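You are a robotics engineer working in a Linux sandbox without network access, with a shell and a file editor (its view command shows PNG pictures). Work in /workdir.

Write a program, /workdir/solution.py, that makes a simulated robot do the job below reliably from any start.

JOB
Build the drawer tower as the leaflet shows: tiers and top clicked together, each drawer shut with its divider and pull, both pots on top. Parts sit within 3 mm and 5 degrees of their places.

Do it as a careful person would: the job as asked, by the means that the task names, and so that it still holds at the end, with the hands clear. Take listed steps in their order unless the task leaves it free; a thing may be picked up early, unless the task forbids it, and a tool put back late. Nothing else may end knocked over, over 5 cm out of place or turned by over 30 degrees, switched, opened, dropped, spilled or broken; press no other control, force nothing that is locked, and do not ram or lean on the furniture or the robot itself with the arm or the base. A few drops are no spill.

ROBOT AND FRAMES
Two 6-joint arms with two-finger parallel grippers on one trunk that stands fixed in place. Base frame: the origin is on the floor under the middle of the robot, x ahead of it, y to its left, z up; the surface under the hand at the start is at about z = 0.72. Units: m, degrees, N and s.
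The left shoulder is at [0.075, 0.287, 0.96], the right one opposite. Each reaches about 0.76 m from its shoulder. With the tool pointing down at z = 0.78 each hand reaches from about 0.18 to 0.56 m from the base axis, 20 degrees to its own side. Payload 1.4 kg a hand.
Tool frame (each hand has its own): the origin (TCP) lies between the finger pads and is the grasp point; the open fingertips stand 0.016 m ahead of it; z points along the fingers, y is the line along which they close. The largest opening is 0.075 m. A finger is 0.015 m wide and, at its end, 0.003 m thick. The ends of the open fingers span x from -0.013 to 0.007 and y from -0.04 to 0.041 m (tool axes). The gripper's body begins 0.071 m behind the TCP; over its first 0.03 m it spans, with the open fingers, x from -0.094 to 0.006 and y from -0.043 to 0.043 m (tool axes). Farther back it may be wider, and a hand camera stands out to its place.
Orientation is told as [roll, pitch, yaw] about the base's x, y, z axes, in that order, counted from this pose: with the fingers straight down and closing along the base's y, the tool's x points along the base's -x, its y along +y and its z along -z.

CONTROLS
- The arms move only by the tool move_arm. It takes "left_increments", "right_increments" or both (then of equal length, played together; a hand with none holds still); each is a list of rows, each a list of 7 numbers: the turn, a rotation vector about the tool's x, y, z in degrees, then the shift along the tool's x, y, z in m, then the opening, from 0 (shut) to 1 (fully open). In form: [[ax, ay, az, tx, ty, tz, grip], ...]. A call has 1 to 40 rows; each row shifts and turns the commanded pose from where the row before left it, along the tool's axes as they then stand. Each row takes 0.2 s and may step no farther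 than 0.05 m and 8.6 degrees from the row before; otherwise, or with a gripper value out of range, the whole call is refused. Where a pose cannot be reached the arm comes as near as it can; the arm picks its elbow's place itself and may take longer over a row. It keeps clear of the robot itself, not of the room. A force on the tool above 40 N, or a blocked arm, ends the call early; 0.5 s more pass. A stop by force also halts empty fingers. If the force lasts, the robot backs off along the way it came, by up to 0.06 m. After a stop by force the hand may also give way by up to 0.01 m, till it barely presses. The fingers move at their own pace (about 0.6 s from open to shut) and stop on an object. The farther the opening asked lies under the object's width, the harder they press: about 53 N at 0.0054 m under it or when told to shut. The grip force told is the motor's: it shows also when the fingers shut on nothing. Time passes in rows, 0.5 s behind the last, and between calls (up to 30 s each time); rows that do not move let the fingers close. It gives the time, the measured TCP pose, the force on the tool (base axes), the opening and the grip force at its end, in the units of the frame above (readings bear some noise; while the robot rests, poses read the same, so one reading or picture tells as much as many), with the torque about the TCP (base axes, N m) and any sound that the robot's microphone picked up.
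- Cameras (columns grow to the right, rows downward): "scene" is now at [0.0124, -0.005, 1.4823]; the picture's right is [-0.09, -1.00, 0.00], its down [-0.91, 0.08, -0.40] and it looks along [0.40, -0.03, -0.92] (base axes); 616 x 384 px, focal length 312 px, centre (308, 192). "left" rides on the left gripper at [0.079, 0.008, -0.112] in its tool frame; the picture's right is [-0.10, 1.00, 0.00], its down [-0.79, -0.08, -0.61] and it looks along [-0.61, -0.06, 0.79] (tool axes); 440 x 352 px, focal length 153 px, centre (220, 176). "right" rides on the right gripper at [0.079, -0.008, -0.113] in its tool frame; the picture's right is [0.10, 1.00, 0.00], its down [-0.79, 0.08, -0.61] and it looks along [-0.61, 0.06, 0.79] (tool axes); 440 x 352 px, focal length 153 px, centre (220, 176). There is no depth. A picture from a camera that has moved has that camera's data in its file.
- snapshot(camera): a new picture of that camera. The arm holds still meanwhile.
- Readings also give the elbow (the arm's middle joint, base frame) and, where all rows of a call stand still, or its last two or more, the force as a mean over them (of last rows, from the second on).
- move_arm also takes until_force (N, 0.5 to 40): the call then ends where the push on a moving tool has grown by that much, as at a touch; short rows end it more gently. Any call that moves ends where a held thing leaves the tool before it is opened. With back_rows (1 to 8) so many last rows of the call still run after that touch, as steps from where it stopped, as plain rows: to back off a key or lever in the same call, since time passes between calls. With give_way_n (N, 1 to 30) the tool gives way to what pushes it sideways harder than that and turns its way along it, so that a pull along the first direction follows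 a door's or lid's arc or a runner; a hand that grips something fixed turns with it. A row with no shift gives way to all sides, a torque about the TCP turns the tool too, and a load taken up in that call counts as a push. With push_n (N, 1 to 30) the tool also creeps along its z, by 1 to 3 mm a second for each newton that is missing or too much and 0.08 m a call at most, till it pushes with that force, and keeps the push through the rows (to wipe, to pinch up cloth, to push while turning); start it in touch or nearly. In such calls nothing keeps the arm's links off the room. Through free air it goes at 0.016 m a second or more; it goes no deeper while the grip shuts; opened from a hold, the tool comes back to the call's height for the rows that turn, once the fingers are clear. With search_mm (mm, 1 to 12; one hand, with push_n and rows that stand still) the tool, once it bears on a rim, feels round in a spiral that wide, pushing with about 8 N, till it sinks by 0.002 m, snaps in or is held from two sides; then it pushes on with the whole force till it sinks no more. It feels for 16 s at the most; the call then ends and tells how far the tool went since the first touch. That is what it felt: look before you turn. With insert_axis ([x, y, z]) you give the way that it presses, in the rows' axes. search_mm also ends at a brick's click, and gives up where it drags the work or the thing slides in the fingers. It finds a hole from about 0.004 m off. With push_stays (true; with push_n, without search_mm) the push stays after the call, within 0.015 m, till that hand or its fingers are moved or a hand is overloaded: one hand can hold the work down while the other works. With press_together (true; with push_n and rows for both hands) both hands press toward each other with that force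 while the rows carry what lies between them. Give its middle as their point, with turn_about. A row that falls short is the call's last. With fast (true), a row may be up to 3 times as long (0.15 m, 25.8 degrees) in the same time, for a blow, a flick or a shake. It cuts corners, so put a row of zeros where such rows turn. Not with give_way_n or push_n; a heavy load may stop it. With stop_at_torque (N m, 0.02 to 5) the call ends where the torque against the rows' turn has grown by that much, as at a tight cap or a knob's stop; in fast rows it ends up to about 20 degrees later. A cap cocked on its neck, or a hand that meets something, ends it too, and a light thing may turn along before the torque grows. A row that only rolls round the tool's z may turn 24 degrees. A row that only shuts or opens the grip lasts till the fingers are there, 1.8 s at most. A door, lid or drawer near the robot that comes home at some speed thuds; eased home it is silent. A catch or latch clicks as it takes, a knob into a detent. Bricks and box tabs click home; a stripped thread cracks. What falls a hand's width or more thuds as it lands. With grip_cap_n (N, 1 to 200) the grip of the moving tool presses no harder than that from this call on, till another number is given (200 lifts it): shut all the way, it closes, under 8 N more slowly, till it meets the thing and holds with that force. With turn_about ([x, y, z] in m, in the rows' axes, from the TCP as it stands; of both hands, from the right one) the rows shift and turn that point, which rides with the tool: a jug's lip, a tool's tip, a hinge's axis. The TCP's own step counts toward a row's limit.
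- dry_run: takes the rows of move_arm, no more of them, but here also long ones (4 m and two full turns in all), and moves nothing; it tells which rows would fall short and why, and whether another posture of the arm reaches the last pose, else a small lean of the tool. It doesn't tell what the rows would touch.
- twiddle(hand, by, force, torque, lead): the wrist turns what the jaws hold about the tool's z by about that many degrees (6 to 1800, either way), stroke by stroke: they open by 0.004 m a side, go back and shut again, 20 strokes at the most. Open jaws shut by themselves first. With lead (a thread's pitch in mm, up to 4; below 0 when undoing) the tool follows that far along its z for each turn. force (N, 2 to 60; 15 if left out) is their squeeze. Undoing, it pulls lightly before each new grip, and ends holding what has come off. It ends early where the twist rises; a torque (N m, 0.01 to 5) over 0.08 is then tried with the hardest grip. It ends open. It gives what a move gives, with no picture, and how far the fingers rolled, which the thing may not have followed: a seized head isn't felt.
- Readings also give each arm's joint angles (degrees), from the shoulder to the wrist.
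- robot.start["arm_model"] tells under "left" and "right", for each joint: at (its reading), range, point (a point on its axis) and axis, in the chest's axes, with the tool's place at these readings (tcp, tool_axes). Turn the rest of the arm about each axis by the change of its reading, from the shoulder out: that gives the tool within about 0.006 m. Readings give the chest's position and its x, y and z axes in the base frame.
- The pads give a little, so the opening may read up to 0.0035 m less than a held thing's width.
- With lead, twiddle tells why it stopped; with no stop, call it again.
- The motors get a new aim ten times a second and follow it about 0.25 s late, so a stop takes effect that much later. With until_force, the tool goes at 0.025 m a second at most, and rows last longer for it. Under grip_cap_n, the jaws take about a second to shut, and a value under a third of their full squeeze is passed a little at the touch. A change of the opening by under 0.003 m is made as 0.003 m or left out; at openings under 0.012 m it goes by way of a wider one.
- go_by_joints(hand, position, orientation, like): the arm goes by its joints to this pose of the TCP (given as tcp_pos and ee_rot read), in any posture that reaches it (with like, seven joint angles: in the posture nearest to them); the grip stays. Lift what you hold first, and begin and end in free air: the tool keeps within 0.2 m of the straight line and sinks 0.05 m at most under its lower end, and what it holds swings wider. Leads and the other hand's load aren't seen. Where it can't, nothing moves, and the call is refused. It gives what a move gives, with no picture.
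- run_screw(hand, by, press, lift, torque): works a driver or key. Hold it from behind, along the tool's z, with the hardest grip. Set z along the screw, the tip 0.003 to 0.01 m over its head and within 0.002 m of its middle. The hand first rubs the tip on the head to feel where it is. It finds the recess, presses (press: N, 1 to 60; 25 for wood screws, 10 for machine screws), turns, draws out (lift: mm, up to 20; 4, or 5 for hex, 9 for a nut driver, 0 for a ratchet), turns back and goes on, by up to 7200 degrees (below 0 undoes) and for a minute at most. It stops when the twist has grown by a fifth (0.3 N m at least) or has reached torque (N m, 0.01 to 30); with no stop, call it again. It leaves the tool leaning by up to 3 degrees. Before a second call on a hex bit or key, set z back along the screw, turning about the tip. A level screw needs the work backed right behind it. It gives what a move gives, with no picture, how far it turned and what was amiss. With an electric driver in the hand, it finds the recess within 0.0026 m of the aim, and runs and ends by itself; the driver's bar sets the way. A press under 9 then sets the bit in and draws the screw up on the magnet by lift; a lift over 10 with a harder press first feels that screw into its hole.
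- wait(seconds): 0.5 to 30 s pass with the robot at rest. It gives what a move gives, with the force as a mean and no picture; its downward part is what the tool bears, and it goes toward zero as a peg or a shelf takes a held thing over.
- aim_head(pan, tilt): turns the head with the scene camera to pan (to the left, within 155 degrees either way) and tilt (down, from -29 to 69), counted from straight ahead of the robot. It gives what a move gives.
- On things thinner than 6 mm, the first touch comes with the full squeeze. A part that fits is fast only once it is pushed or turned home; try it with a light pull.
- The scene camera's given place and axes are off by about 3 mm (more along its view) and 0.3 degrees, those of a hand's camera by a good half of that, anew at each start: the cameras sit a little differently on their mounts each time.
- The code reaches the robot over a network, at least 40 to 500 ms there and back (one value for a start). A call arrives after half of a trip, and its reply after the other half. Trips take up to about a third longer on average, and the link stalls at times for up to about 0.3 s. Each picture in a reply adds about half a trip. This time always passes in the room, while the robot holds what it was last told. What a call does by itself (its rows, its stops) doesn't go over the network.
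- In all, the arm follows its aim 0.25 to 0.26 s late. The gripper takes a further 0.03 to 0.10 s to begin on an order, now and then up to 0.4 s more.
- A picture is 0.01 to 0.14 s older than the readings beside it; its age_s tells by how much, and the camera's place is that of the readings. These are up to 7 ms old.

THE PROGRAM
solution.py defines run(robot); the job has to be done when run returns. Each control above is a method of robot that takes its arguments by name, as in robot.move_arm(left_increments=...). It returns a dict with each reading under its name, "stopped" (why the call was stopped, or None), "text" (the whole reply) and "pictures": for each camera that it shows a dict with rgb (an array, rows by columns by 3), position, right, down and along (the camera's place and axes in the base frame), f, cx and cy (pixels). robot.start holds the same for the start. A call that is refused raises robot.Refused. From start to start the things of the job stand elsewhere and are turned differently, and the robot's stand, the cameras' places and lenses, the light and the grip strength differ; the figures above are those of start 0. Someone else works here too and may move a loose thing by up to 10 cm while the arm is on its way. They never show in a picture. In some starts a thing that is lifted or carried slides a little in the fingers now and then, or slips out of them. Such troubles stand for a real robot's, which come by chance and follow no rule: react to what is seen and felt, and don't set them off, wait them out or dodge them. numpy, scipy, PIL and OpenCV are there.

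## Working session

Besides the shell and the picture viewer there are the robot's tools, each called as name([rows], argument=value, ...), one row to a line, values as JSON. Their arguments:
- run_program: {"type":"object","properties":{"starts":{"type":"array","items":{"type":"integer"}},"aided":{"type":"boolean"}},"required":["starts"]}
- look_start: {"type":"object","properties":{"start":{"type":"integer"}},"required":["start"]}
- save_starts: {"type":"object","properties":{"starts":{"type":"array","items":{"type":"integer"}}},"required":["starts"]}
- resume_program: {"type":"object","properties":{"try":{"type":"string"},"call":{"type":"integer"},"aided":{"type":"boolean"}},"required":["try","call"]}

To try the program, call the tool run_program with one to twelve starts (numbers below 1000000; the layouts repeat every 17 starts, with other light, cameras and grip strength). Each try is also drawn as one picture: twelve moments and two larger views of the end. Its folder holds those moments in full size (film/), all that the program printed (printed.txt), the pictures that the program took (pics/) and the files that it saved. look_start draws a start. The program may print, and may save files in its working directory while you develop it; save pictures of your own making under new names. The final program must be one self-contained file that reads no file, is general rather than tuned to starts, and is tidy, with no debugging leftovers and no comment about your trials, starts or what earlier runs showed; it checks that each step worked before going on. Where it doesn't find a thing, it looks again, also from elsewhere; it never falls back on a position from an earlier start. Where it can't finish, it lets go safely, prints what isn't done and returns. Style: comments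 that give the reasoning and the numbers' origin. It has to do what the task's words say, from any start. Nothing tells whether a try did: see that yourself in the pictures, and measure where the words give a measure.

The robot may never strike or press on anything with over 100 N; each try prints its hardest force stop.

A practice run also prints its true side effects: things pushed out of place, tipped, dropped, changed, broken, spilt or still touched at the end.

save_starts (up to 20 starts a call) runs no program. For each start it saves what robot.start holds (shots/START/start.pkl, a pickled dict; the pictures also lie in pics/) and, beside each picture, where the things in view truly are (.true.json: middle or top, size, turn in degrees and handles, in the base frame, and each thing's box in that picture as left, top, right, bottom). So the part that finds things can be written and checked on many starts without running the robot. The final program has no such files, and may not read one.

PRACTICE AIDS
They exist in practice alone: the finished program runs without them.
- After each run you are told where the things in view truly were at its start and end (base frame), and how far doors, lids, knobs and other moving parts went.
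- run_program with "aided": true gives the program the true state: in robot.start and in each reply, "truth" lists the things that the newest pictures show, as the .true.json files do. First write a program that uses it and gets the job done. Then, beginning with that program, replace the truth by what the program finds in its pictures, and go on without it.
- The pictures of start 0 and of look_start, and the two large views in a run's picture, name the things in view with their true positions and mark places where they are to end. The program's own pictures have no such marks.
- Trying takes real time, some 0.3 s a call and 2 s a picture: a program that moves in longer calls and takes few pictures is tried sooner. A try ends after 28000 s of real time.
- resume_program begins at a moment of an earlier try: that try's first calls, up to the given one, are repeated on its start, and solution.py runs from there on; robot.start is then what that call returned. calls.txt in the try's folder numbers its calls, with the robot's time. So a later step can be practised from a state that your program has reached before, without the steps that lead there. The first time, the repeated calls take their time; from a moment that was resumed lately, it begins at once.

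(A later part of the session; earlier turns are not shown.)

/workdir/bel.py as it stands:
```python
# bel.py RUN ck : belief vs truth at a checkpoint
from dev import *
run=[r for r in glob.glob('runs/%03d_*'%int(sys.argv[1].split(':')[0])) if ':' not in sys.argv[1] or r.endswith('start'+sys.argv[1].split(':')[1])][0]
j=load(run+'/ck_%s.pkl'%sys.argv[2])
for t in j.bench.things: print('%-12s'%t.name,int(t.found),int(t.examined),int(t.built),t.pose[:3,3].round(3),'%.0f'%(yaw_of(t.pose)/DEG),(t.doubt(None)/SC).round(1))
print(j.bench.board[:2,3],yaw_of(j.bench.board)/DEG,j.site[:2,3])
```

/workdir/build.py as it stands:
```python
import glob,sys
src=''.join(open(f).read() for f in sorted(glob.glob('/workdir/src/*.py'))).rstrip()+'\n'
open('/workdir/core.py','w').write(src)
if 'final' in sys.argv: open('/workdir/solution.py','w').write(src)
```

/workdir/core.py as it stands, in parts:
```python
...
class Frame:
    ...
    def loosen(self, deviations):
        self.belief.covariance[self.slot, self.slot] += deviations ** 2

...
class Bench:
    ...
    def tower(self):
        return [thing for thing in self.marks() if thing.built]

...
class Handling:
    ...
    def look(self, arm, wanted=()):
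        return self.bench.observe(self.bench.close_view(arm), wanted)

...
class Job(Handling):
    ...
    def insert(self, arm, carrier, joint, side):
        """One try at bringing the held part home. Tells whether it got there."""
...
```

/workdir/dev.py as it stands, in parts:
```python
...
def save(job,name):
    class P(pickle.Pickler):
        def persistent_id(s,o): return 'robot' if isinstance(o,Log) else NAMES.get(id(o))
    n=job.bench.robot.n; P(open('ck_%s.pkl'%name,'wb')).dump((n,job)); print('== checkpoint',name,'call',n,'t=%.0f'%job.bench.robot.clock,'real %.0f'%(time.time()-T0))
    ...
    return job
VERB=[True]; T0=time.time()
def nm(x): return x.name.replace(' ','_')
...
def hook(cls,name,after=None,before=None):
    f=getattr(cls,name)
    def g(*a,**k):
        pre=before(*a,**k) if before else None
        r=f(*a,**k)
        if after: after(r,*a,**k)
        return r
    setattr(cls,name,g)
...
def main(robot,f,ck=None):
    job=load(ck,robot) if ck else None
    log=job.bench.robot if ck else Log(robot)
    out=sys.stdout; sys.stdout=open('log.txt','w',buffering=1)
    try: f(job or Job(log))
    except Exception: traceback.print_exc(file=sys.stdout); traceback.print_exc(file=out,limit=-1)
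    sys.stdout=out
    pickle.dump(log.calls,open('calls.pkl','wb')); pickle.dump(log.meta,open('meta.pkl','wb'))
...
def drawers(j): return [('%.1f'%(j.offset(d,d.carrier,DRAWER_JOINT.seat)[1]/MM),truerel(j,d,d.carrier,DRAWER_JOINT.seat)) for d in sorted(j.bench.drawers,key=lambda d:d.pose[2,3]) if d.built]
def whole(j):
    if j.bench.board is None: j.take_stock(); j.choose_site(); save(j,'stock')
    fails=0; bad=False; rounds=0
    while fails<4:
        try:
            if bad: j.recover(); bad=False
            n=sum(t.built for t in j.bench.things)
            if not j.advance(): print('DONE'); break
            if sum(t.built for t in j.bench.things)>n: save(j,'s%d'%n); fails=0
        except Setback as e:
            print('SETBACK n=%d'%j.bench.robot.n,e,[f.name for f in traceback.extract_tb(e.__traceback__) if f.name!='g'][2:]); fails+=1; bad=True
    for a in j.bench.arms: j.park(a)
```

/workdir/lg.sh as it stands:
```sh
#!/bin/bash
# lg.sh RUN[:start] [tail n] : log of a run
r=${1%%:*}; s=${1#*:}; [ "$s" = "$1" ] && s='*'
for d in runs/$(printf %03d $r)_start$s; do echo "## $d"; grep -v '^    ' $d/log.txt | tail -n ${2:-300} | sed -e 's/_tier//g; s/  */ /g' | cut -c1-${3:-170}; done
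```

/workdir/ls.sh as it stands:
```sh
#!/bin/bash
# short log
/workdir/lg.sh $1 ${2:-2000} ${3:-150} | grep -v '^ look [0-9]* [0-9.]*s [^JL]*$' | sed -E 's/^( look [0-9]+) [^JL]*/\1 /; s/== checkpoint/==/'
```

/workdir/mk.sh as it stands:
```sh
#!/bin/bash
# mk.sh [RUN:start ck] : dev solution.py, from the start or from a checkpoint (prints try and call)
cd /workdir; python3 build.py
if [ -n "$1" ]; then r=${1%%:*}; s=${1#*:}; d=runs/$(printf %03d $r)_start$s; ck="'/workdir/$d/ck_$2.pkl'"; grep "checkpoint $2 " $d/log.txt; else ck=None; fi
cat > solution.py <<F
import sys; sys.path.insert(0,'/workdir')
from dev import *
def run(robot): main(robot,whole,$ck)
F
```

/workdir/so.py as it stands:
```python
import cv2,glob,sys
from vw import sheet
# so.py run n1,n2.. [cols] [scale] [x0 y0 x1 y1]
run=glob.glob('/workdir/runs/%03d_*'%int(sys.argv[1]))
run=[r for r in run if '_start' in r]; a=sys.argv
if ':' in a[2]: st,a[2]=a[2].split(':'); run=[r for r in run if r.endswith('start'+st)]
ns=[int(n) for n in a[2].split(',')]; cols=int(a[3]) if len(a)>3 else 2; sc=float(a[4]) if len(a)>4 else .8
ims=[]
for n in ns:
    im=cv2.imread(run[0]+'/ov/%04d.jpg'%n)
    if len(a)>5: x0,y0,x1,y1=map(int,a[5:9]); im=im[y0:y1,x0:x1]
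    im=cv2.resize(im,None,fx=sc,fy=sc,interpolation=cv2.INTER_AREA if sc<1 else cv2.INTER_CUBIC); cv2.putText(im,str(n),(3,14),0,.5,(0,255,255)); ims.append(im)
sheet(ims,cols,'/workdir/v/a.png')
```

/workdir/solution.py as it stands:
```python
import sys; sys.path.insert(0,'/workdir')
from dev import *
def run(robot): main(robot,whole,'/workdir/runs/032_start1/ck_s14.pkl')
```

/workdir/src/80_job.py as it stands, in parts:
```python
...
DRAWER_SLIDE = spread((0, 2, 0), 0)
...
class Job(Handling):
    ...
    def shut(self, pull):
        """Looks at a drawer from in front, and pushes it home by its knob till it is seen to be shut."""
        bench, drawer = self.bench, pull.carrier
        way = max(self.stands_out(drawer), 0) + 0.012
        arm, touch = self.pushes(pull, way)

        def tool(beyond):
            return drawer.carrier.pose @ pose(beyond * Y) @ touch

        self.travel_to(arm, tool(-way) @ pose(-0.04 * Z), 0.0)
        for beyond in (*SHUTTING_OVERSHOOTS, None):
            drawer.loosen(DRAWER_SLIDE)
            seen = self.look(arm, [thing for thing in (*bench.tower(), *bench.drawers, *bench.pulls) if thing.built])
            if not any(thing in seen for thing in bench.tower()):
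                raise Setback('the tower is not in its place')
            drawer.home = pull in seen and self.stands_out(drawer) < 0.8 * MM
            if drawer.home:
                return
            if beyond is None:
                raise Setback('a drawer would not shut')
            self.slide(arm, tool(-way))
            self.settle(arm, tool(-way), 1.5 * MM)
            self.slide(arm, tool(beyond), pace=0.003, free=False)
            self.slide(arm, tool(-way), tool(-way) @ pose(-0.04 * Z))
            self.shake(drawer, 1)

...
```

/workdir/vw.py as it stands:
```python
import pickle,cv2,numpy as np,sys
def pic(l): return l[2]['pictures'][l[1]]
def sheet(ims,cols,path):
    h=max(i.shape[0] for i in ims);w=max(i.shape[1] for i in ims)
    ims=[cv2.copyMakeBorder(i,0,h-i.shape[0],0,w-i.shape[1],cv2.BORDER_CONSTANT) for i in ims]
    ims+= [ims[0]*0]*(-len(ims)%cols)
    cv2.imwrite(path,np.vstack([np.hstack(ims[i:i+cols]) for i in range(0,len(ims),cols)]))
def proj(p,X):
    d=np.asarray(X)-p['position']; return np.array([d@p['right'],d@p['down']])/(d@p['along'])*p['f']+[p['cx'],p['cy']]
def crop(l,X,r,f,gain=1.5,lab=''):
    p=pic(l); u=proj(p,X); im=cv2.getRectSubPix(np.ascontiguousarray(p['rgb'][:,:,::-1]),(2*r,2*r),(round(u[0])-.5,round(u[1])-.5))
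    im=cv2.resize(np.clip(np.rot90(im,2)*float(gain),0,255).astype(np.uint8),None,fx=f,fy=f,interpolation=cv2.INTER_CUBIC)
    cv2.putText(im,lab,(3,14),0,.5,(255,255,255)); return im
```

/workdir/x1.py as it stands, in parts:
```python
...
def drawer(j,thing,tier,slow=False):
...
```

```bash
cd /workdir && python3 - <<'E'
p='src/80_job.py'; s=open(p).read()
s=s.replace('''            drawer.loosen(DRAWER_SLIDE)
            seen = self.look(arm, [thing for thing in (*bench.tower(), *bench.drawers, *bench.pulls) if thing.built])
            if not any(thing in seen for thing in bench.tower()):
''','''            for other in bench.drawers:
                other.loosen(DRAWER_SLIDE)
            seen = self.look(arm, [*bench.tower(), *bench.drawers, *bench.pulls])
            if not any(thing in seen for thing in bench.tower()):
''')
open(p,'w').write(s)
E
./mk.sh 32:1 s14
```

```text
== checkpoint s14 call 414 t=721 real 66
```

resume_program(try="032_start1", call=414, aided=true)

```text
start 1: the program ran to its end; ended at 758 s after 24 calls; force stops 0; side effects: none; picture: runs/034_start1/film.png
truly, at the start (base frame, m): drawer tier middle [0.428, -0.024, 0.751], turned -89.0 degrees; drawer pull middle [0.296, -0.273, 0.736], turned 97.0 degrees; small drawer middle [0.311, 0.165, 0.743], turned 35.0 degrees; drawer divider middle [0.491, -0.323, 0.741], turned -89.0 degrees; drawer pull middle [0.199, -0.228, 0.736], turned -104.0 degrees; small drawer middle [0.255, -0.084, 0.743], turned -85.0 degrees; drawer divider middle [0.439, -0.324, 0.741], turned -89.0 degrees; drawer divider middle [0.387, -0.325, 0.741], turned -89.0 degrees; drawer pull middle [0.308, -0.373, 0.736], turned 168.0 degrees; small drawer middle [0.226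, 0.316, 0.743], turned 169.0 degrees; pen cup middle [0.286, -0.184, 0.756], turned -69.0 degrees; clip pot middle [0.31, 0.048, 0.743], turned 12.0 degrees; drawer tier middle [0.466, 0.338, 0.751], turned 29.0 degrees; drawer tier middle [0.492, 0.112, 0.751], turned 84.0 degrees; top tray middle [0.486, -0.184, 0.736], turned 37.0 degrees; work board middle [0.358, -0.026, 0.727], turned -89.0 degrees
truly, at the end (base frame, m): drawer tier middle [0.343, -0.024, 0.751], turned -45.0 degrees; drawer pull middle [0.295, -0.071, 0.802], turned -46.0 degrees; small drawer middle [0.342, -0.025, 0.75], turned -46.0 degrees; drawer pull middle [0.295, -0.07, 0.757], turned -46.0 degrees; small drawer middle [0.342, -0.024, 0.839], turned -45.0 degrees; drawer pull middle [0.295, -0.07, 0.846], turned -45.0 degrees; small drawer middle [0.342, -0.025, 0.795], turned -46.0 degrees; pen cup middle [0.349, 0.01, 0.898], turned -116.0 degrees; clip pot middle [0.337, -0.058, 0.885], turned -45.0 degrees; drawer tier middle [0.343, -0.024, 0.795], turned -45.0 degrees; drawer tier middle [0.343, -0.024, 0.839], turned -45.0 degrees; top tray middle [0.343, -0.024, 0.869], turned -45.0 degrees
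```

```bash
cd /workdir && ./lg.sh 34 120 220
```

```text
## runs/034_start1
 shut 0.837
 look 416 0.1s top_tray:133/0.94/0.90 teal:82/1.00/0.97 pink:68/0.97/0.96 purple:57/0.96/0.90 drawer:26/1.00/0.98 drawer:10/1.00/0.93 drawer:32/0.97/0.93 pull:66/0.95/0.86 pull:72/0.89/0.83 pull:71/0.96/0.91 JUMP drawer 
 look 422 0.2s top_tray:140/0.92/0.90 teal:85/0.99/0.97 pink:67/0.97/0.96 purple:57/0.91/0.90 drawer:29/1.00/1.00 drawer:12/0.75/0.92 drawer:32/0.94/0.89 pull:66/0.95/0.83 pull:76/0.95/0.84 pull:65/0.95/0.88
 shut ok [('-4.4', 'true [ 0. -4.2 -0.2 0. ] tilt 0'), ('-2.8', 'true [ 0. -2.7 0.8 0. ] tilt 0'), ('0.4', 'true [-0.7 0.8 0.8 0. ] tilt 0')]
 shut 0.792
 look 424 0.3s top_tray:149/0.95/0.93 teal:106/0.95/0.95 pink:69/1.00/0.99 purple:55/0.98/0.96 drawer:30/1.00/1.00 drawer:22/0.73/0.73 drawer:27/0.85/0.81 pull:71/0.86/0.77 pull:79/0.95/0.89 pull:77/0.91/0.85
 look 430 0.2s top_tray:149/0.90/0.90 teal:106/0.99/0.96 pink:87/0.98/0.98 purple:56/1.00/0.97 drawer:30/1.00/1.00 drawer:29/1.00/1.00 drawer:25/0.92/0.89 pull:71/0.97/0.93 pull:85/0.91/0.83 pull:77/1.00/0.92 JUMP drawer
 shut ok [('-4.6', 'true [ 0. -4.2 -0.2 0. ] tilt 0'), ('0.3', 'true [ 0. 0.1 0.8 -1. ] tilt 0'), ('0.5', 'true [-0.7 0.8 0.8 0. ] tilt 0')]
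 shut 0.748
 look 432 0.6s top_tray:72/0.88/0.84 teal:54/0.98/0.94 pink:54/0.93/0.94 purple:31/0.77/0.76 drawer:42/1.00/1.00 drawer:38/0.89/0.89 drawer:43/1.00/1.00 pull:68/0.94/0.96 pull:80/0.94/0.81 pull:54/0.93/0.89
 look 437 0.4s top_tray:75/0.87/0.80 teal:55/0.84/0.82 pink:53/0.96/0.97 purple:54/0.80/0.71 drawer:37/1.00/1.00 drawer:32/1.00/1.00 drawer:27/1.00/1.00 pull:64/0.94/0.89 pull:61/0.85/0.82 pull:56/0.88/0.87 JUMP drawer [
 shut ok [('0.4', 'true [ 0. 0.1 -0.2 -1. ] tilt 0'), ('0.8', 'true [ 0. 0.1 0.8 -1. ] tilt 0'), ('1.0', 'true [-0.7 0.8 0.8 0. ] tilt 0')]
DONE
```

```bash
cd /workdir && ./mk.sh; cat solution.py
```

```text
import sys; sys.path.insert(0,'/workdir')
from dev import *
def run(robot): main(robot,whole,None)
```

run_program(starts=[204,206,207,208], aided=true)

```text
start 204: the program ran to its end; ended at 810 s after 423 calls; force stops 0; side effects: tower pot is still touched; picture: runs/035_start204/film.png
truly, at the start (base frame, m): drawer tier middle [0.399, -0.083, 0.751], turned -9.0 degrees; drawer pull middle [0.336, -0.334, 0.736], turned -94.0 degrees; small drawer middle [0.229, 0.146, 0.743], turned 134.0 degrees; drawer divider middle [0.48, -0.366, 0.741], turned -90.0 degrees; drawer pull middle [0.273, -0.417, 0.736], turned 90.0 degrees; small drawer middle [0.251, -0.12, 0.743], turned -86.0 degrees; drawer divider middle [0.428, -0.366, 0.741], turned -90.0 degrees; drawer divider middle [0.376, -0.366, 0.741], turned -90.0 degrees; drawer pull middle [0.208, -0.275, 0.736], turned 106.0 degrees; small drawer middle [0.246, 0.327, 0.743], turned -35.0 degrees; pen cup middle [0.204, -0.377, 0.756], turned -73.0 degrees; clip pot middle [0.286, -0.001, 0.743], turned 94.0 degrees; drawer tier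 middle [0.467, 0.332, 0.751], turned 136.0 degrees; drawer tier middle [0.479, 0.089, 0.751], turned -70.0 degrees; top tray middle [0.449, -0.24, 0.736], turned -74.0 degrees; work board middle [0.356, -0.066, 0.727], turned -90.0 degrees
truly, at the end (base frame, m): drawer tier middle [0.343, -0.017, 0.751], turned -45.0 degrees; drawer pull middle [0.296, -0.064, 0.802], turned -45.0 degrees; small drawer middle [0.342, -0.018, 0.795], turned -45.0 degrees; drawer pull middle [0.296, -0.064, 0.846], turned -45.0 degrees; small drawer middle [0.342, -0.018, 0.75], turned -46.0 degrees; drawer pull middle [0.295, -0.064, 0.757], turned -46.0 degrees; small drawer middle [0.343, -0.018, 0.839], turned -45.0 degrees; pen cup middle [0.204, -0.377, 0.756], turned -73.0 degrees; clip pot middle [0.352, 0.131, 0.772], turned 90.0 degrees; drawer tier middle [0.343, -0.017, 0.795], turned -45.0 degrees; drawer tier middle [0.343, -0.017, 0.839], turned -45.0 degrees; top tray middle [0.343, -0.017, 0.869], turned -45.0 degrees; work board middle [0.356, -0.066, 0.727], turned -90.0 degrees; drawer tower leaflet middle [0.673, -0.03, 0.853], turned -88.0 degrees
Traceback (most recent call last):
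  File "/workdir/core.py", line 1397, in go
    raise Setback('there is no free way')
core.Setback: there is no free way

start 206: the program ran to its end; ended at 688 s after 397 calls; force stops 0; side effects: none; picture: runs/035_start206/film.png
truly, at the start (base frame, m): drawer tier middle [0.522, 0.004, 0.751], turned -91.0 degrees; drawer pull middle [0.339, -0.223, 0.736], turned -103.0 degrees; small drawer middle [0.336, 0.172, 0.743], turned -139.0 degrees; drawer divider middle [0.571, -0.297, 0.741], turned -91.0 degrees; drawer pull middle [0.291, -0.215, 0.736], turned -63.0 degrees; small drawer middle [0.346, -0.047, 0.743], turned -87.0 degrees; drawer divider middle [0.519, -0.296, 0.741], turned -91.0 degrees; drawer divider middle [0.467, -0.295, 0.741], turned -91.0 degrees; drawer pull middle [0.32, -0.308, 0.736], turned 21.0 degrees; small drawer middle [0.336, 0.401, 0.743], turned 151.0 degrees; pen cup middle [0.404, -0.189, 0.756], turned -79.0 degrees; clip pot middle [0.358, 0.063, 0.743], turned -79.0 degrees; drawer tier middle [0.573, 0.354, 0.751], turned -96.0 degrees; drawer tier middle [0.497, 0.149, 0.751], turned 83.0 degrees; top tray middle [0.531, -0.137, 0.736], turned -81.0 degrees; work board middle [0.452, 0.006, 0.727], turned -91.0 degrees
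truly, at the end (base frame, m): drawer tier middle [0.37, -0.05, 0.751], turned -45.0 degrees; drawer pull middle [0.322, -0.096, 0.757], turned -45.0 degrees; small drawer middle [0.369, -0.051, 0.75], turned -45.0 degrees; drawer pull middle [0.322, -0.097, 0.802], turned -45.0 degrees; small drawer middle [0.369, -0.051, 0.795], turned -45.0 degrees; drawer pull middle [0.323, -0.097, 0.846], turned -45.0 degrees; small drawer middle [0.369, -0.051, 0.839], turned -45.0 degrees; pen cup middle [0.376, -0.015, 0.898], turned -79.0 degrees; clip pot middle [0.365, -0.084, 0.885], turned -45.0 degrees; drawer tier middle [0.37, -0.05, 0.795], turned -45.0 degrees; drawer tier middle [0.37, -0.05, 0.839], turned -45.0 degrees; top tray middle [0.37, -0.05, 0.869], turned -45.0 degrees

start 207: the program ran to its end; ended at 72 s after 29 calls; force stops 0; side effects: tower drawer2 is still touched; picture: runs/035_start207/film.png
truly, at the start (base frame, m): drawer tier middle [0.48, -0.08, 0.751], turned -90.0 degrees; drawer pull middle [0.297, -0.324, 0.736], turned -65.0 degrees; small drawer middle [0.296, 0.156, 0.743], turned -134.0 degrees; drawer divider middle [0.535, -0.38, 0.741], turned -90.0 degrees; drawer pull middle [0.286, -0.411, 0.736], turned -28.0 degrees; small drawer middle [0.305, -0.135, 0.743], turned -86.0 degrees; drawer divider middle [0.483, -0.38, 0.741], turned -90.0 degrees; drawer divider middle [0.431, -0.38, 0.741], turned -90.0 degrees; drawer pull middle [0.377, -0.267, 0.736], turned 31.0 degrees; small drawer middle [0.302, 0.328, 0.743], turned 159.0 degrees; pen cup middle [0.247, -0.253, 0.756], turned 140.0 degrees; clip pot middle [0.358, -0.037, 0.743], turned 63.0 degrees; drawer tier middle [0.534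, 0.246, 0.751], turned -152.0 degrees; drawer tier middle [0.495, 0.075, 0.751], turned -86.0 degrees; top tray middle [0.545, -0.22, 0.736], turned -111.0 degrees; work board middle [0.41, -0.08, 0.727], turned -90.0 degrees
truly, at the end (base frame, m): drawer tier middle [0.515, -0.042, 0.751], turned -89.0 degrees; drawer pull middle [0.297, -0.324, 0.736], turned -65.0 degrees; small drawer middle [0.296, 0.156, 0.743], turned -134.0 degrees; drawer divider middle [0.535, -0.38, 0.741], turned -90.0 degrees; drawer pull middle [0.286, -0.411, 0.736], turned -28.0 degrees; small drawer middle [0.26, -0.46, 0.984], turned -90.0 degrees; drawer divider middle [0.483, -0.38, 0.741], turned -90.0 degrees; drawer divider middle [0.431, -0.38, 0.741], turned -90.0 degrees; drawer pull middle [0.377, -0.267, 0.736], turned 31.0 degrees; small drawer middle [0.302, 0.328, 0.743], turned 159.0 degrees; pen cup middle [0.247, -0.253, 0.756], turned 140.0 degrees; clip pot middle [0.358, -0.037, 0.743], turned 63.0 degrees; drawer tier middle [0.534, 0.246, 0.751], turned -152.0 degrees; drawer tier middle [0.495, 0.075, 0.751], turned -86.0 degrees; top tray middle [0.545, -0.22, 0.736], turned -111.0 degrees

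start 208: the program ran to its end; ended at 566 s after 309 calls; force stops 0; side effects: tower top is still touched; picture: runs/035_start208/film.png
truly, at the start (base frame, m): drawer tier middle [0.514, 0.084, 0.751], turned 82.0 degrees; drawer pull middle [0.333, -0.235, 0.736], turned -79.0 degrees; small drawer middle [0.304, 0.229, 0.743], turned -102.0 degrees; drawer divider middle [0.527, -0.222, 0.741], turned -91.0 degrees; drawer pull middle [0.256, -0.254, 0.736], turned -51.0 degrees; small drawer middle [0.303, 0.029, 0.743], turned -87.0 degrees; drawer divider middle [0.475, -0.221, 0.741], turned -91.0 degrees; drawer divider middle [0.423, -0.219, 0.741], turned -91.0 degrees; drawer pull middle [0.239, -0.055, 0.736], turned -156.0 degrees; small drawer middle [0.346, 0.452, 0.743], turned -41.0 degrees; pen cup middle [0.372, -0.131, 0.756], turned -66.0 degrees; clip pot middle [0.299, 0.131, 0.743], turned 88.0 degrees; drawer tier middle [0.542, 0.411, 0.751], turned -177.0 degrees; drawer tier middle [0.498, 0.234, 0.751], turned -87.0 degrees; top tray middle [0.5, -0.044, 0.736], turned -95.0 degrees; work board middle [0.409, 0.081, 0.727], turned -91.0 degrees
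truly, at the end (base frame, m): drawer tier middle [0.349, -0.005, 0.751], turned -45.0 degrees; drawer pull middle [0.302, -0.053, 0.802], turned -45.0 degrees; small drawer middle [0.348, -0.007, 0.75], turned -45.0 degrees; drawer divider middle [0.356, 0.002, 0.84], turned 135.0 degrees; drawer pull middle [0.302, -0.053, 0.846], turned -45.0 degrees; small drawer middle [0.348, -0.007, 0.795], turned -45.0 degrees; drawer pull middle [0.302, -0.053, 0.757], turned -45.0 degrees; small drawer middle [0.348, -0.006, 0.839], turned -45.0 degrees; pen cup middle [0.372, -0.131, 0.756], turned -66.0 degrees; clip pot middle [0.299, 0.131, 0.743], turned 88.0 degrees; drawer tier middle [0.349, -0.005, 0.795], turned -45.0 degrees; drawer tier middle [0.349, -0.005, 0.839], turned -45.0 degrees; top tray middle [0.503, -0.046, 0.806], turned -96.0 degrees; work board middle [0.409, 0.081, 0.727], turned -91.0 degrees; drawer tower leaflet middle [0.732, 0.081, 0.853], turned -96.0 degrees
Traceback (most recent call last):
  File "/workdir/core.py", line 1397, in go
    raise Setback('there is no free way')
core.Setback: there is no free way
```

```bash
cd /workdir; ./ls.sh 35:204 2000 170 | tail -n 60; ./ls.sh 35:207 2000 170;  ./ls.sh 35:208 2000 170 | tail -n 30
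```

```text
== s6 call 230 t=445 real 454
STEP divider [ 0.428 -0.372] n=231
 grasp divider right [-8. 0. 33.] x [1. 0. 0.] w 2.0 n=237
 insert divider 1 OK [-0.9 0.5 0.6 -0.1 -0.1 0. ] true [-0.5 0. -0.5 0. ] tilt 0
 built divider [ 0. 0.4 -0. 0.9 0. 0.2] true [-0.5 0. -0.5 0. ] tilt 0
== s7 call 249 t=485 real 511
STEP teal [0.479 0.086] n=250
 grasp teal left [-48. -12. 35.] x [ 0. -1. 0.] w 8.5 n=256
 look 258 LOST:purple
 insert teal 1 OK [ 0.8 0.1 0.4 -0.2 0.1 0.1] true [0. 0. 2. 0.] tilt 0
 built teal [ 0. 0.1 0.6 -0.1 -0. 0. ] true [0. 0. 2. 0.] tilt 0
== s8 call 266 t=520 real 566
!! [272 t=535 move_arm] None heard: snap
 clicked teal
STEP drawer [0.247 0.325] n=274
 grasp drawer left [ 19. -58. 40.] x [-1. 0. 0.] w 2.0 n=280
 put_down drawer [0.254 0.203]
 grasp drawer right [-19. -58. 40.] x [-1. 0. 0.] w 2.0 n=294
 insert drawer 1 OK [ 0.1 -0.2 0.7 -0.3 0.1 0.3] true [0. 0.1 1.8 0. ] tilt 1
 built drawer [-0.1 -0.3 -0. -0. 0. -0. ] true [0. 0.1 0.8 0. ] tilt 0
== s9 call 305 t=598 real 667
STEP pull [ 0.268 -0.417] n=306
 grasp pull right [ 0. 0. 20.] x [1. 0. 0.] w 23.5 n=313
 insert pull 1 OK [-0.4 0.4 -0.3 -0.4 0.1 -0.1] true [-0.7 0.6 -0.8 0. ] tilt 0
 built pull [-0. -0.1 0. 0.8 -0. 0.4] true [-0. -0.2 -0.8 0. ] tilt 3
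== s10 call 324 t=637 real 713
STEP divider [ 0.481 -0.371] n=325
 grasp divider right [-8. 0. 33.] x [1. 0. 0.] w 2.0 n=331
 insert divider 1 OK [-0.5 0.6 0.9 -0.2 -0.3 -0. ] true [-0.7 0. 0.5 0. ] tilt 1
 built divider [-0. 0. 0. -0.2 0. 0.1] true [-0.7 0. -0.5 0. ] tilt 0
== s11 call 342 t=675 real 764
STEP top_tray [ 0.447 -0.243] n=343
 grasp top_tray right [-50. -24. 27.] x [ 0. -1. 0.] w 2.0 n=349
 look 351 LOST:purple
 insert top_tray 1 OK [-0.1 -0.4 1.3 -0.4 0. 0.1] true [0.7 0.7 2.5 0. ] tilt 1
 built top_tray [-0. 0. 0.4 -0. -0. 0. ] true [0.7 0.7 1.5 0. ] tilt 0
== s12 call 359 t=707 real 809
!! [367 t=720 move_arm] None heard: snap
 clicked top_tray
STEP clip_pot [0.354 0.129] n=370
 grasp clip_pot left [-4. 0. 33.] x [-1. 0. -0.3] w 39.1 n=376
SETBACK n=376 there is no free way ['build_in', 'travel_to', 'travel', 'go']
 put_down clip_pot [0.354 0.128]
STEP clip_pot [0.351 0.128] n=386
 grasp clip_pot left [-4. 0. 33.] x [-1. 0. -0.3] w 39.1 n=391
SETBACK n=391 there is no free way ['build_in', 'travel_to', 'travel', 'go']
 put_down clip_pot [0.354 0.128]
STEP clip_pot [0.352 0.128] n=401
 grasp clip_pot left [-4. 0. 33.] x [-1. 0. -0.3] w 39.1 n=406
SETBACK n=406 there is no free way ['build_in', 'travel_to', 'travel', 'go']
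 put_down clip_pot [0.354 0.128]
STEP clip_pot [0.354 0.128] n=416
 grasp clip_pot left [-4. 0. 33.] x [-1. 0. -0.3] w 39.1 n=423
SETBACK n=423 there is no free way ['build_in', 'travel_to', 'travel', 'go']
Traceback (most recent call last):
 File "/workdir/dev.py", line 77, in main
 File "/workdir/dev.py", line 95, in whole
 File "/workdir/core.py", line 1413, in park
 File "/workdir/core.py", line 1397, in go
core.Setback: there is no free way
## runs/035_start207
 survey n=3 15 wanted; not met: []
== stock call 16 t=49 real 46
 grasp drawer right [-41. -10. 35.] x [ 0. -1. 0.] w 4.6 n=22
 put_down drawer [ 0.359 -0.182]
SETBACK n=22 there is no free way ['set_base', 'clear_away', 'put_down', 'travel_to', 'travel', 'go']
 look 24 JUMP drawer [-3.8 0.1 -1.1 0.6 -0.3 -3.7]
 put_down drawer [ 0.359 -0.182]
SETBACK n=24 there is no free way ['put_down', 'travel_to', 'travel', 'go']
 put_down drawer [ 0.359 -0.182]
SETBACK n=26 there is no free way ['put_down', 'travel_to', 'travel', 'go']
 look 28 LOST:drawer
 put_down drawer [ 0.359 -0.182]
SETBACK n=28 there is no free way ['put_down', 'travel_to', 'travel', 'go']
STEP drawer [0.341 0.458] n=241
 grasp drawer left [-23. -58. 41.] x [-1. 0. -0.3] w 2.0 n=247
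 insert drawer 1 OK [ 0.9 -0.6 0.6 -0.5 -0.2 0. ] true [ 0.7 -0.6 1.8 0. ] tilt 1
 built drawer [ 0.2 -0.3 0. 0. 0. -0. ] true [ 0.7 -0.6 0.8 0. ] tilt 0
== s9 call 258 t=481 real 516
STEP pull [ 0.256 -0.248] n=259
 grasp pull right [ 0. 0. 20.] x [-1. 0. 0.] w 23.7 n=270
 insert pull 1 OK [-0.8 -0.2 -0.6 -0.5 0.2 0.1] true [-0.7 0.6 -0.8 0. ] tilt 0
 built pull [-0.3 -0.3 -0.1 1.5 -0.2 0.3] true [-0.7 -0.9 -0.8 0. ] tilt 3
== s10 call 281 t=520 real 569
STEP divider [ 0.529 -0.216] n=282
 grasp divider right [-8. 0. 33.] x [1. 0. 0.] w 2.0 n=287
 insert divider 1 OK [-0.5 0.2 0.3 -0.5 0.1 -0. ] true [-1.4 0.7 0.5 0. ] tilt 1
 built divider [ 0. 0.2 -0. 0. 0. 0. ] true [-0.7 0. -0.5 0. ] tilt 0
== s11 call 299 t=550 real 617
STEP top_tray [ 0.497 -0.037] n=300
 grasp top_tray right [50. 8. 27.] x [ 0. -1. 0.] w 2.0 n=305
SETBACK n=305 there is no free way ['build_in', 'travel_to', 'travel', 'go']
 put_down top_tray [ 0.322 -0.238]
SETBACK n=307 there is no free way ['put_down', 'travel_to', 'travel', 'go']
 put_down top_tray [ 0.322 -0.238]
SETBACK n=308 there is no free way ['put_down', 'travel_to', 'travel', 'go']
 put_down top_tray [ 0.322 -0.238]
SETBACK n=309 there is no free way ['put_down', 'travel_to', 'travel', 'go']
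Traceback (most recent call last):
 File "/workdir/dev.py", line 77, in main
 File "/workdir/dev.py", line 95, in whole
 File "/workdir/core.py", line 1413, in park
 File "/workdir/core.py", line 1397, in go
core.Setback: there is no free way
```

```bash
cd /workdir && python3 - <<'E'
p='dev.py'; s=open(p).read()
s=s.replace("fails+=1; bad=True","fails+=1; bad=True; save(j,'b%d'%j.bench.robot.n)")
s=s.replace("def whole(j):","""def _route(r,p,arm,goal):
    if r is None: p.bench.last_goal=(arm.side,goal)
hook(Planner,'route',_route)
def whole(j):""")
s=s.replace("while fails<4:","while fails<int(os.environ.get('FAILS',FAILS[0])):").replace("VERB=[True];","VERB=[True]; FAILS=[4];")
open(p,'w').write(s)
E
cat > mk.sh <<'E'
#!/bin/bash
# mk.sh [RUN:start ck [fails]] : dev solution.py, from the start or from a checkpoint (prints try and call)
cd /workdir; python3 build.py
if [ -n "$1" ]; then r=${1%%:*}; s=${1#*:}; d=runs/$(printf %03d $r)_start$s; ck="'/workdir/$d/ck_$2.pkl'"; grep "checkpoint $2 " $d/log.txt; else ck=None; fi
cat > solution.py <<F
import sys; sys.path.insert(0,'/workdir')
from dev import *
FAILS[0]=${3:-4}
def run(robot): main(robot,whole,$ck)
F
E
./mk.sh 35:207 stock 1; python3 so.py 35 207:18,24,26,28 2 0.7
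```

```text
== checkpoint stock call 16 t=49 real 46[ WARN:0@0.010] global loadsave.cpp:275 findDecoder imread_('/workdir/runs/035_start207/ov/0018.jpg'): can't open/read file: check file path/integrity
Traceback (most recent call last):
  File "/workdir/so.py", line 12, in <module>
    im=cv2.resize(im,None,fx=sc,fy=sc,interpolation=cv2.INTER_AREA if sc<1 else cv2.INTER_CUBIC); cv2.putText(im,str(n),(3,14),0,.5,(0,255,255)); ims.append(im)
cv2.error: OpenCV(4.12.0) /io/opencv/modules/imgproc/src/resize.cpp:4208: error: (-215:Assertion failed) !ssize.empty() in function 'resize'
```

resume_program(try="035_start207", call=16, aided=true)

```text
start 207: the program ran to its end; ended at 62 s after 8 calls; force stops 0; side effects: none; picture: runs/036_start207/film.png
truly, at the start (base frame, m): drawer tier middle [0.48, -0.08, 0.751], turned -90.0 degrees; drawer pull middle [0.297, -0.324, 0.736], turned -65.0 degrees; small drawer middle [0.296, 0.156, 0.743], turned -134.0 degrees; drawer divider middle [0.535, -0.38, 0.741], turned -90.0 degrees; drawer pull middle [0.286, -0.411, 0.736], turned -28.0 degrees; small drawer middle [0.305, -0.135, 0.743], turned -86.0 degrees; drawer divider middle [0.483, -0.38, 0.741], turned -90.0 degrees; drawer divider middle [0.431, -0.38, 0.741], turned -90.0 degrees; drawer pull middle [0.377, -0.267, 0.736], turned 31.0 degrees; small drawer middle [0.302, 0.328, 0.743], turned 159.0 degrees; pen cup middle [0.247, -0.253, 0.756], turned 140.0 degrees; clip pot middle [0.358, -0.037, 0.743], turned 63.0 degrees; drawer tier middle [0.534, 0.246, 0.751], turned -152.0 degrees; drawer tier middle [0.495, 0.075, 0.751], turned -86.0 degrees; top tray middle [0.545, -0.22, 0.736], turned -111.0 degrees;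 work board middle [0.41, -0.08, 0.727], turned -90.0 degrees
truly, at the end (base frame, m): drawer tier middle [0.515, -0.042, 0.751], turned -89.0 degrees; drawer pull middle [0.297, -0.324, 0.736], turned -65.0 degrees; small drawer middle [0.296, 0.156, 0.743], turned -134.0 degrees; drawer divider middle [0.535, -0.38, 0.741], turned -90.0 degrees; drawer pull middle [0.286, -0.411, 0.736], turned -28.0 degrees; small drawer middle [0.306, -0.135, 0.743], turned -84.0 degrees; drawer divider middle [0.483, -0.38, 0.741], turned -90.0 degrees; drawer divider middle [0.431, -0.38, 0.741], turned -90.0 degrees; drawer pull middle [0.377, -0.267, 0.736], turned 31.0 degrees; small drawer middle [0.302, 0.328, 0.743], turned 160.0 degrees; pen cup middle [0.247, -0.253, 0.756], turned 140.0 degrees; clip pot middle [0.358, -0.037, 0.743], turned 63.0 degrees; drawer tier middle [0.534, 0.246, 0.751], turned -152.0 degrees; drawer tier middle [0.495, 0.075, 0.751], turned -86.0 degrees; top tray middle [0.545, -0.22, 0.736], turned -111.0 degrees
```

```bash
cd /workdir && ./lg.sh 35:207; ./lg.sh 36; ls runs/035_start207/ov
```

```text
## runs/035_start207
 survey n=3 15 wanted; not met: []
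 look 5 2.0s drawer:36/0.86/0.94 teal:172/0.94/0.96 pink:72/0.96/0.98
 look 7 0.1s pink:168/1.00/0.99 teal:44/0.98/0.99 drawer:155/0.89/0.80
 look 9 0.1s drawer:100/1.00/0.97 drawer:97/0.73/0.77 pink:170/0.98/0.98 teal:10/0.90/0.83
 look 12 1.7s drawer:139/1.00/0.96 drawer:24/1.00/0.81
 look 14 0.1s drawer:119/0.99/0.96 purple:172/0.94/0.92 top_tray:141/0.96/0.86
 look 16 0.0s top_tray:156/0.88/0.91 purple:109/0.96/0.95
== checkpoint stock call 16 t=49 real 46
 look 19 0.1s teal:63/0.92/0.93 top_tray:78/0.81/0.85
 grasp drawer right [-41. -10. 35.] x [ 0. -1. 0.] w 4.6 n=22
 put_down drawer [ 0.359 -0.182]
SETBACK n=22 there is no free way ['set_base', 'clear_away', 'put_down', 'travel_to', 'travel', 'go']
 look 24 0.1s drawer:145/0.75/0.69 teal:78/0.86/0.91 top_tray:55/0.85/0.78 drawer:109/0.92/0.83 JUMP drawer [-3.8 0.1 -1.1 0.6 -0.3 -3.7]
 put_down drawer [ 0.359 -0.182]
SETBACK n=24 there is no free way ['put_down', 'travel_to', 'travel', 'go']
 look 26 0.3s drawer:152/0.83/0.74 teal:120/0.80/0.88 top_tray:27/0.78/0.84 drawer:107/0.85/0.75
 put_down drawer [ 0.359 -0.182]
SETBACK n=26 there is no free way ['put_down', 'travel_to', 'travel', 'go']
 look 28 0.3s drawer:160/0.86/0.73 teal:135/0.78/0.85 LOST:drawer
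 put_down drawer [ 0.359 -0.182]
SETBACK n=28 there is no free way ['put_down', 'travel_to', 'travel', 'go']
## runs/036_start207
 look 19 0.1s teal:63/0.92/0.93 top_tray:74/0.84/0.86
SETBACK n=23 the fingers missed the drawer ['set_base', 'clear_away', 'fetch', 'take', 'grasp']
== checkpoint b23 call 23 t=59 real 53
0005.jpg
0007.jpg
0009.jpg
0012.jpg
0014.jpg
0016.jpg
0019.jpg
0024.jpg
0026.jpg
0028.jpg
```

```bash
cd /workdir && python3 so.py 35 207:14,19,24,26 2 0.8; python3 bel.py 35:207 stock;  python3 bel.py 36:207 b23
```

```text
purple tier  1 0 0 [ 0.482 -0.083  0.726] -90 [1.3 1.2 0.1 0.  0.  0.2]
pink tier    1 0 0 [0.536 0.241 0.726] -152 [1.7 1.4 0.1 0.  0.  0.2]
teal tier    1 0 0 [0.496 0.071 0.726] -86 [1.4 1.3 0.1 0.  0.  0.2]
top tray     1 0 0 [ 0.547 -0.223  0.726] -111 [1.3 1.3 0.1 0.  0.  0.2]
drawer       1 0 0 [ 0.307 -0.137  0.726] -86 [1.2 1.2 0.1 0.  0.  0.2]
drawer       1 0 0 [0.305 0.324 0.726] 159 [1.8 1.3 0.1 0.  0.  0.2]
drawer       1 0 0 [0.3   0.155 0.726] -132 [1.5 1.2 0.1 0.  0.  0.3]
clip pot     1 0 0 [ 0.361 -0.039  0.726] 65 [1.3 1.2 0.1 0.  0.  1.3]
pen cup      1 0 0 [ 0.25  -0.254  0.726] -0 [1.3 1.2 0.1 0.  0.  0.1]
divider      1 0 0 [ 0.436 -0.383  0.726] 90 [1.5 1.4 0.1 0.  0.  0.7]
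divider      1 0 0 [ 0.488 -0.386  0.726] 91 [1.5 1.5 0.1 0.  0.  0.8]
divider      1 0 0 [ 0.539 -0.384  0.726] 90 [1.6 1.5 0.1 0.  0.  0.8]
pull         1 0 0 [ 0.288 -0.408  0.726] -158 [1.5 1.4 0.1 0.  0.  1.7]
pull         1 0 0 [ 0.38  -0.27   0.726] 36 [1.3 1.2 0.1 0.  0.  1.6]
pull         1 0 0 [ 0.304 -0.326  0.726] 48 [1.4 1.3 0.1 0.  0.  1.8]
[ 0.409 -0.082] 0.0 [ 0.34 -0.02]
purple tier  1 0 0 [ 0.482 -0.083  0.726] -90 [1.2 1.2 0.1 0.  0.  0.2]
pink tier    1 0 0 [0.536 0.241 0.726] -153 [1.7 1.4 0.1 0.  0.  0.2]
teal tier    1 0 0 [0.497 0.071 0.726] -86 [1.4 1.3 0.1 0.  0.  0.2]
top tray     1 0 0 [ 0.546 -0.223  0.726] -111 [1.3 1.3 0.1 0.  0.  0.2]
drawer       1 1 0 [ 0.307 -0.137  0.726] -86 [1.3 1.3 0.1 0.  0.  0.3]
drawer       1 0 0 [0.305 0.324 0.726] 159 [1.8 1.3 0.1 0.  0.  0.2]
drawer       1 0 0 [0.3   0.155 0.726] -132 [1.5 1.2 0.1 0.  0.  0.3]
clip pot     1 0 0 [ 0.361 -0.039  0.726] 65 [1.2 1.2 0.1 0.  0.  1.3]
pen cup      1 0 0 [ 0.25  -0.254  0.726] -0 [1.3 1.2 0.1 0.  0.  0.1]
divider      1 0 0 [ 0.436 -0.383  0.726] 90 [1.5 1.4 0.1 0.  0.  0.7]
divider      1 0 0 [ 0.488 -0.386  0.726] 91 [1.5 1.5 0.1 0.  0.  0.8]
divider      1 0 0 [ 0.539 -0.384  0.726] 90 [1.5 1.5 0.1 0.  0.  0.8]
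pull         1 0 0 [ 0.288 -0.408  0.726] -158 [1.5 1.4 0.1 0.  0.  1.7]
pull         1 0 0 [ 0.38  -0.269  0.726] 36 [1.3 1.2 0.1 0.  0.  1.6]
pull         1 0 0 [ 0.304 -0.326  0.726] 48 [1.4 1.3 0.1 0.  0.  1.8]
[ 0.409 -0.082] 0.0 [ 0.34 -0.02]
```

View /workdir/v/a.png

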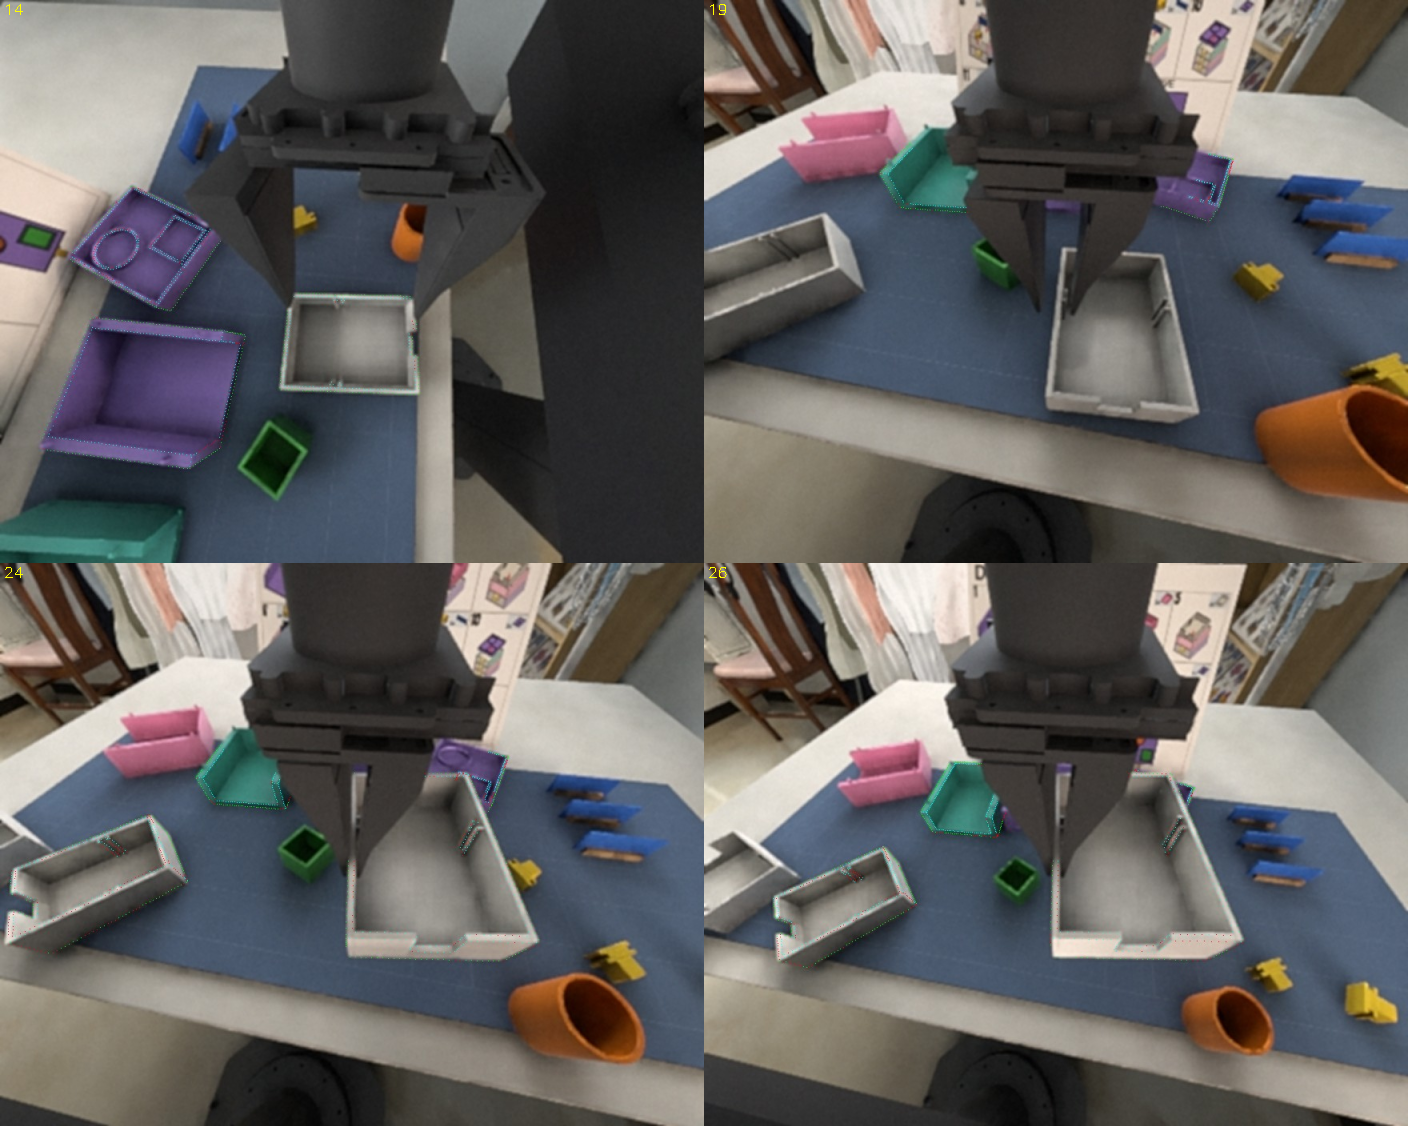

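```bash
cd /workdir && ./mk.sh 35:208 s11 1
```

```text
== checkpoint s11 call 299 t=550 real 617
```

resume_program(try="035_start208", call=299, aided=true)

```text
start 208: the program ran to its end; ended at 564 s after 7 calls; force stops 0; side effects: tower top is still touched; picture: runs/037_start208/film.png
truly, at the start (base frame, m): drawer tier middle [0.514, 0.084, 0.751], turned 82.0 degrees; drawer pull middle [0.333, -0.235, 0.736], turned -79.0 degrees; small drawer middle [0.304, 0.229, 0.743], turned -102.0 degrees; drawer divider middle [0.527, -0.222, 0.741], turned -91.0 degrees; drawer pull middle [0.256, -0.254, 0.736], turned -51.0 degrees; small drawer middle [0.303, 0.029, 0.743], turned -87.0 degrees; drawer divider middle [0.475, -0.221, 0.741], turned -91.0 degrees; drawer divider middle [0.423, -0.219, 0.741], turned -91.0 degrees; drawer pull middle [0.239, -0.055, 0.736], turned -156.0 degrees; small drawer middle [0.346, 0.452, 0.743], turned -41.0 degrees; pen cup middle [0.372, -0.131, 0.756], turned -66.0 degrees; clip pot middle [0.299, 0.131, 0.743], turned 88.0 degrees; drawer tier middle [0.542, 0.411, 0.751], turned -177.0 degrees; drawer tier middle [0.498, 0.234, 0.751], turned -87.0 degrees; top tray middle [0.5, -0.044, 0.736], turned -95.0 degrees; work board middle [0.409, 0.081, 0.727], turned -91.0 degrees
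truly, at the end (base frame, m): drawer tier middle [0.349, -0.005, 0.751], turned -45.0 degrees; drawer pull middle [0.302, -0.053, 0.802], turned -45.0 degrees; small drawer middle [0.348, -0.007, 0.75], turned -45.0 degrees; drawer divider middle [0.356, 0.002, 0.84], turned 135.0 degrees; drawer pull middle [0.302, -0.053, 0.846], turned -45.0 degrees; small drawer middle [0.348, -0.007, 0.795], turned -45.0 degrees; drawer divider middle [0.357, 0.002, 0.796], turned 135.0 degrees; drawer divider middle [0.357, 0.002, 0.752], turned 135.0 degrees; drawer pull middle [0.302, -0.053, 0.757], turned -45.0 degrees; small drawer middle [0.348, -0.007, 0.839], turned -45.0 degrees; pen cup middle [0.372, -0.131, 0.756], turned -66.0 degrees; clip pot middle [0.299, 0.131, 0.743], turned 88.0 degrees; drawer tier middle [0.349, -0.005, 0.795], turned -45.0 degrees; drawer tier middle [0.349, -0.005, 0.839], turned -45.0 degrees; top tray middle [0.5, -0.045, 0.764], turned -95.0 degrees; work board middle [0.409, 0.081, 0.727], turned -91.0 degrees
Traceback (most recent call last):
  File "/workdir/core.py", line 1397, in go
    raise Setback('there is no free way')
core.Setback: there is no free way
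```

```bash
cd /workdir && ./lg.sh 37
```

```text
## runs/037_start208
STEP top_tray [ 0.497 -0.037] n=300
 look 302 0.0s 
 grasp top_tray right [50. 8. 27.] x [ 0. -1. 0.] w 2.0 n=306
SETBACK n=306 there is no free way ['build_in', 'travel_to', 'travel', 'go']
== checkpoint b306 call 306 t=564 real 542
Traceback (most recent call last):
 File "/workdir/dev.py", line 77, in main
 File "/workdir/dev.py", line 98, in whole
 File "/workdir/core.py", line 1413, in park
 File "/workdir/core.py", line 1397, in go
core.Setback: there is no free way
```

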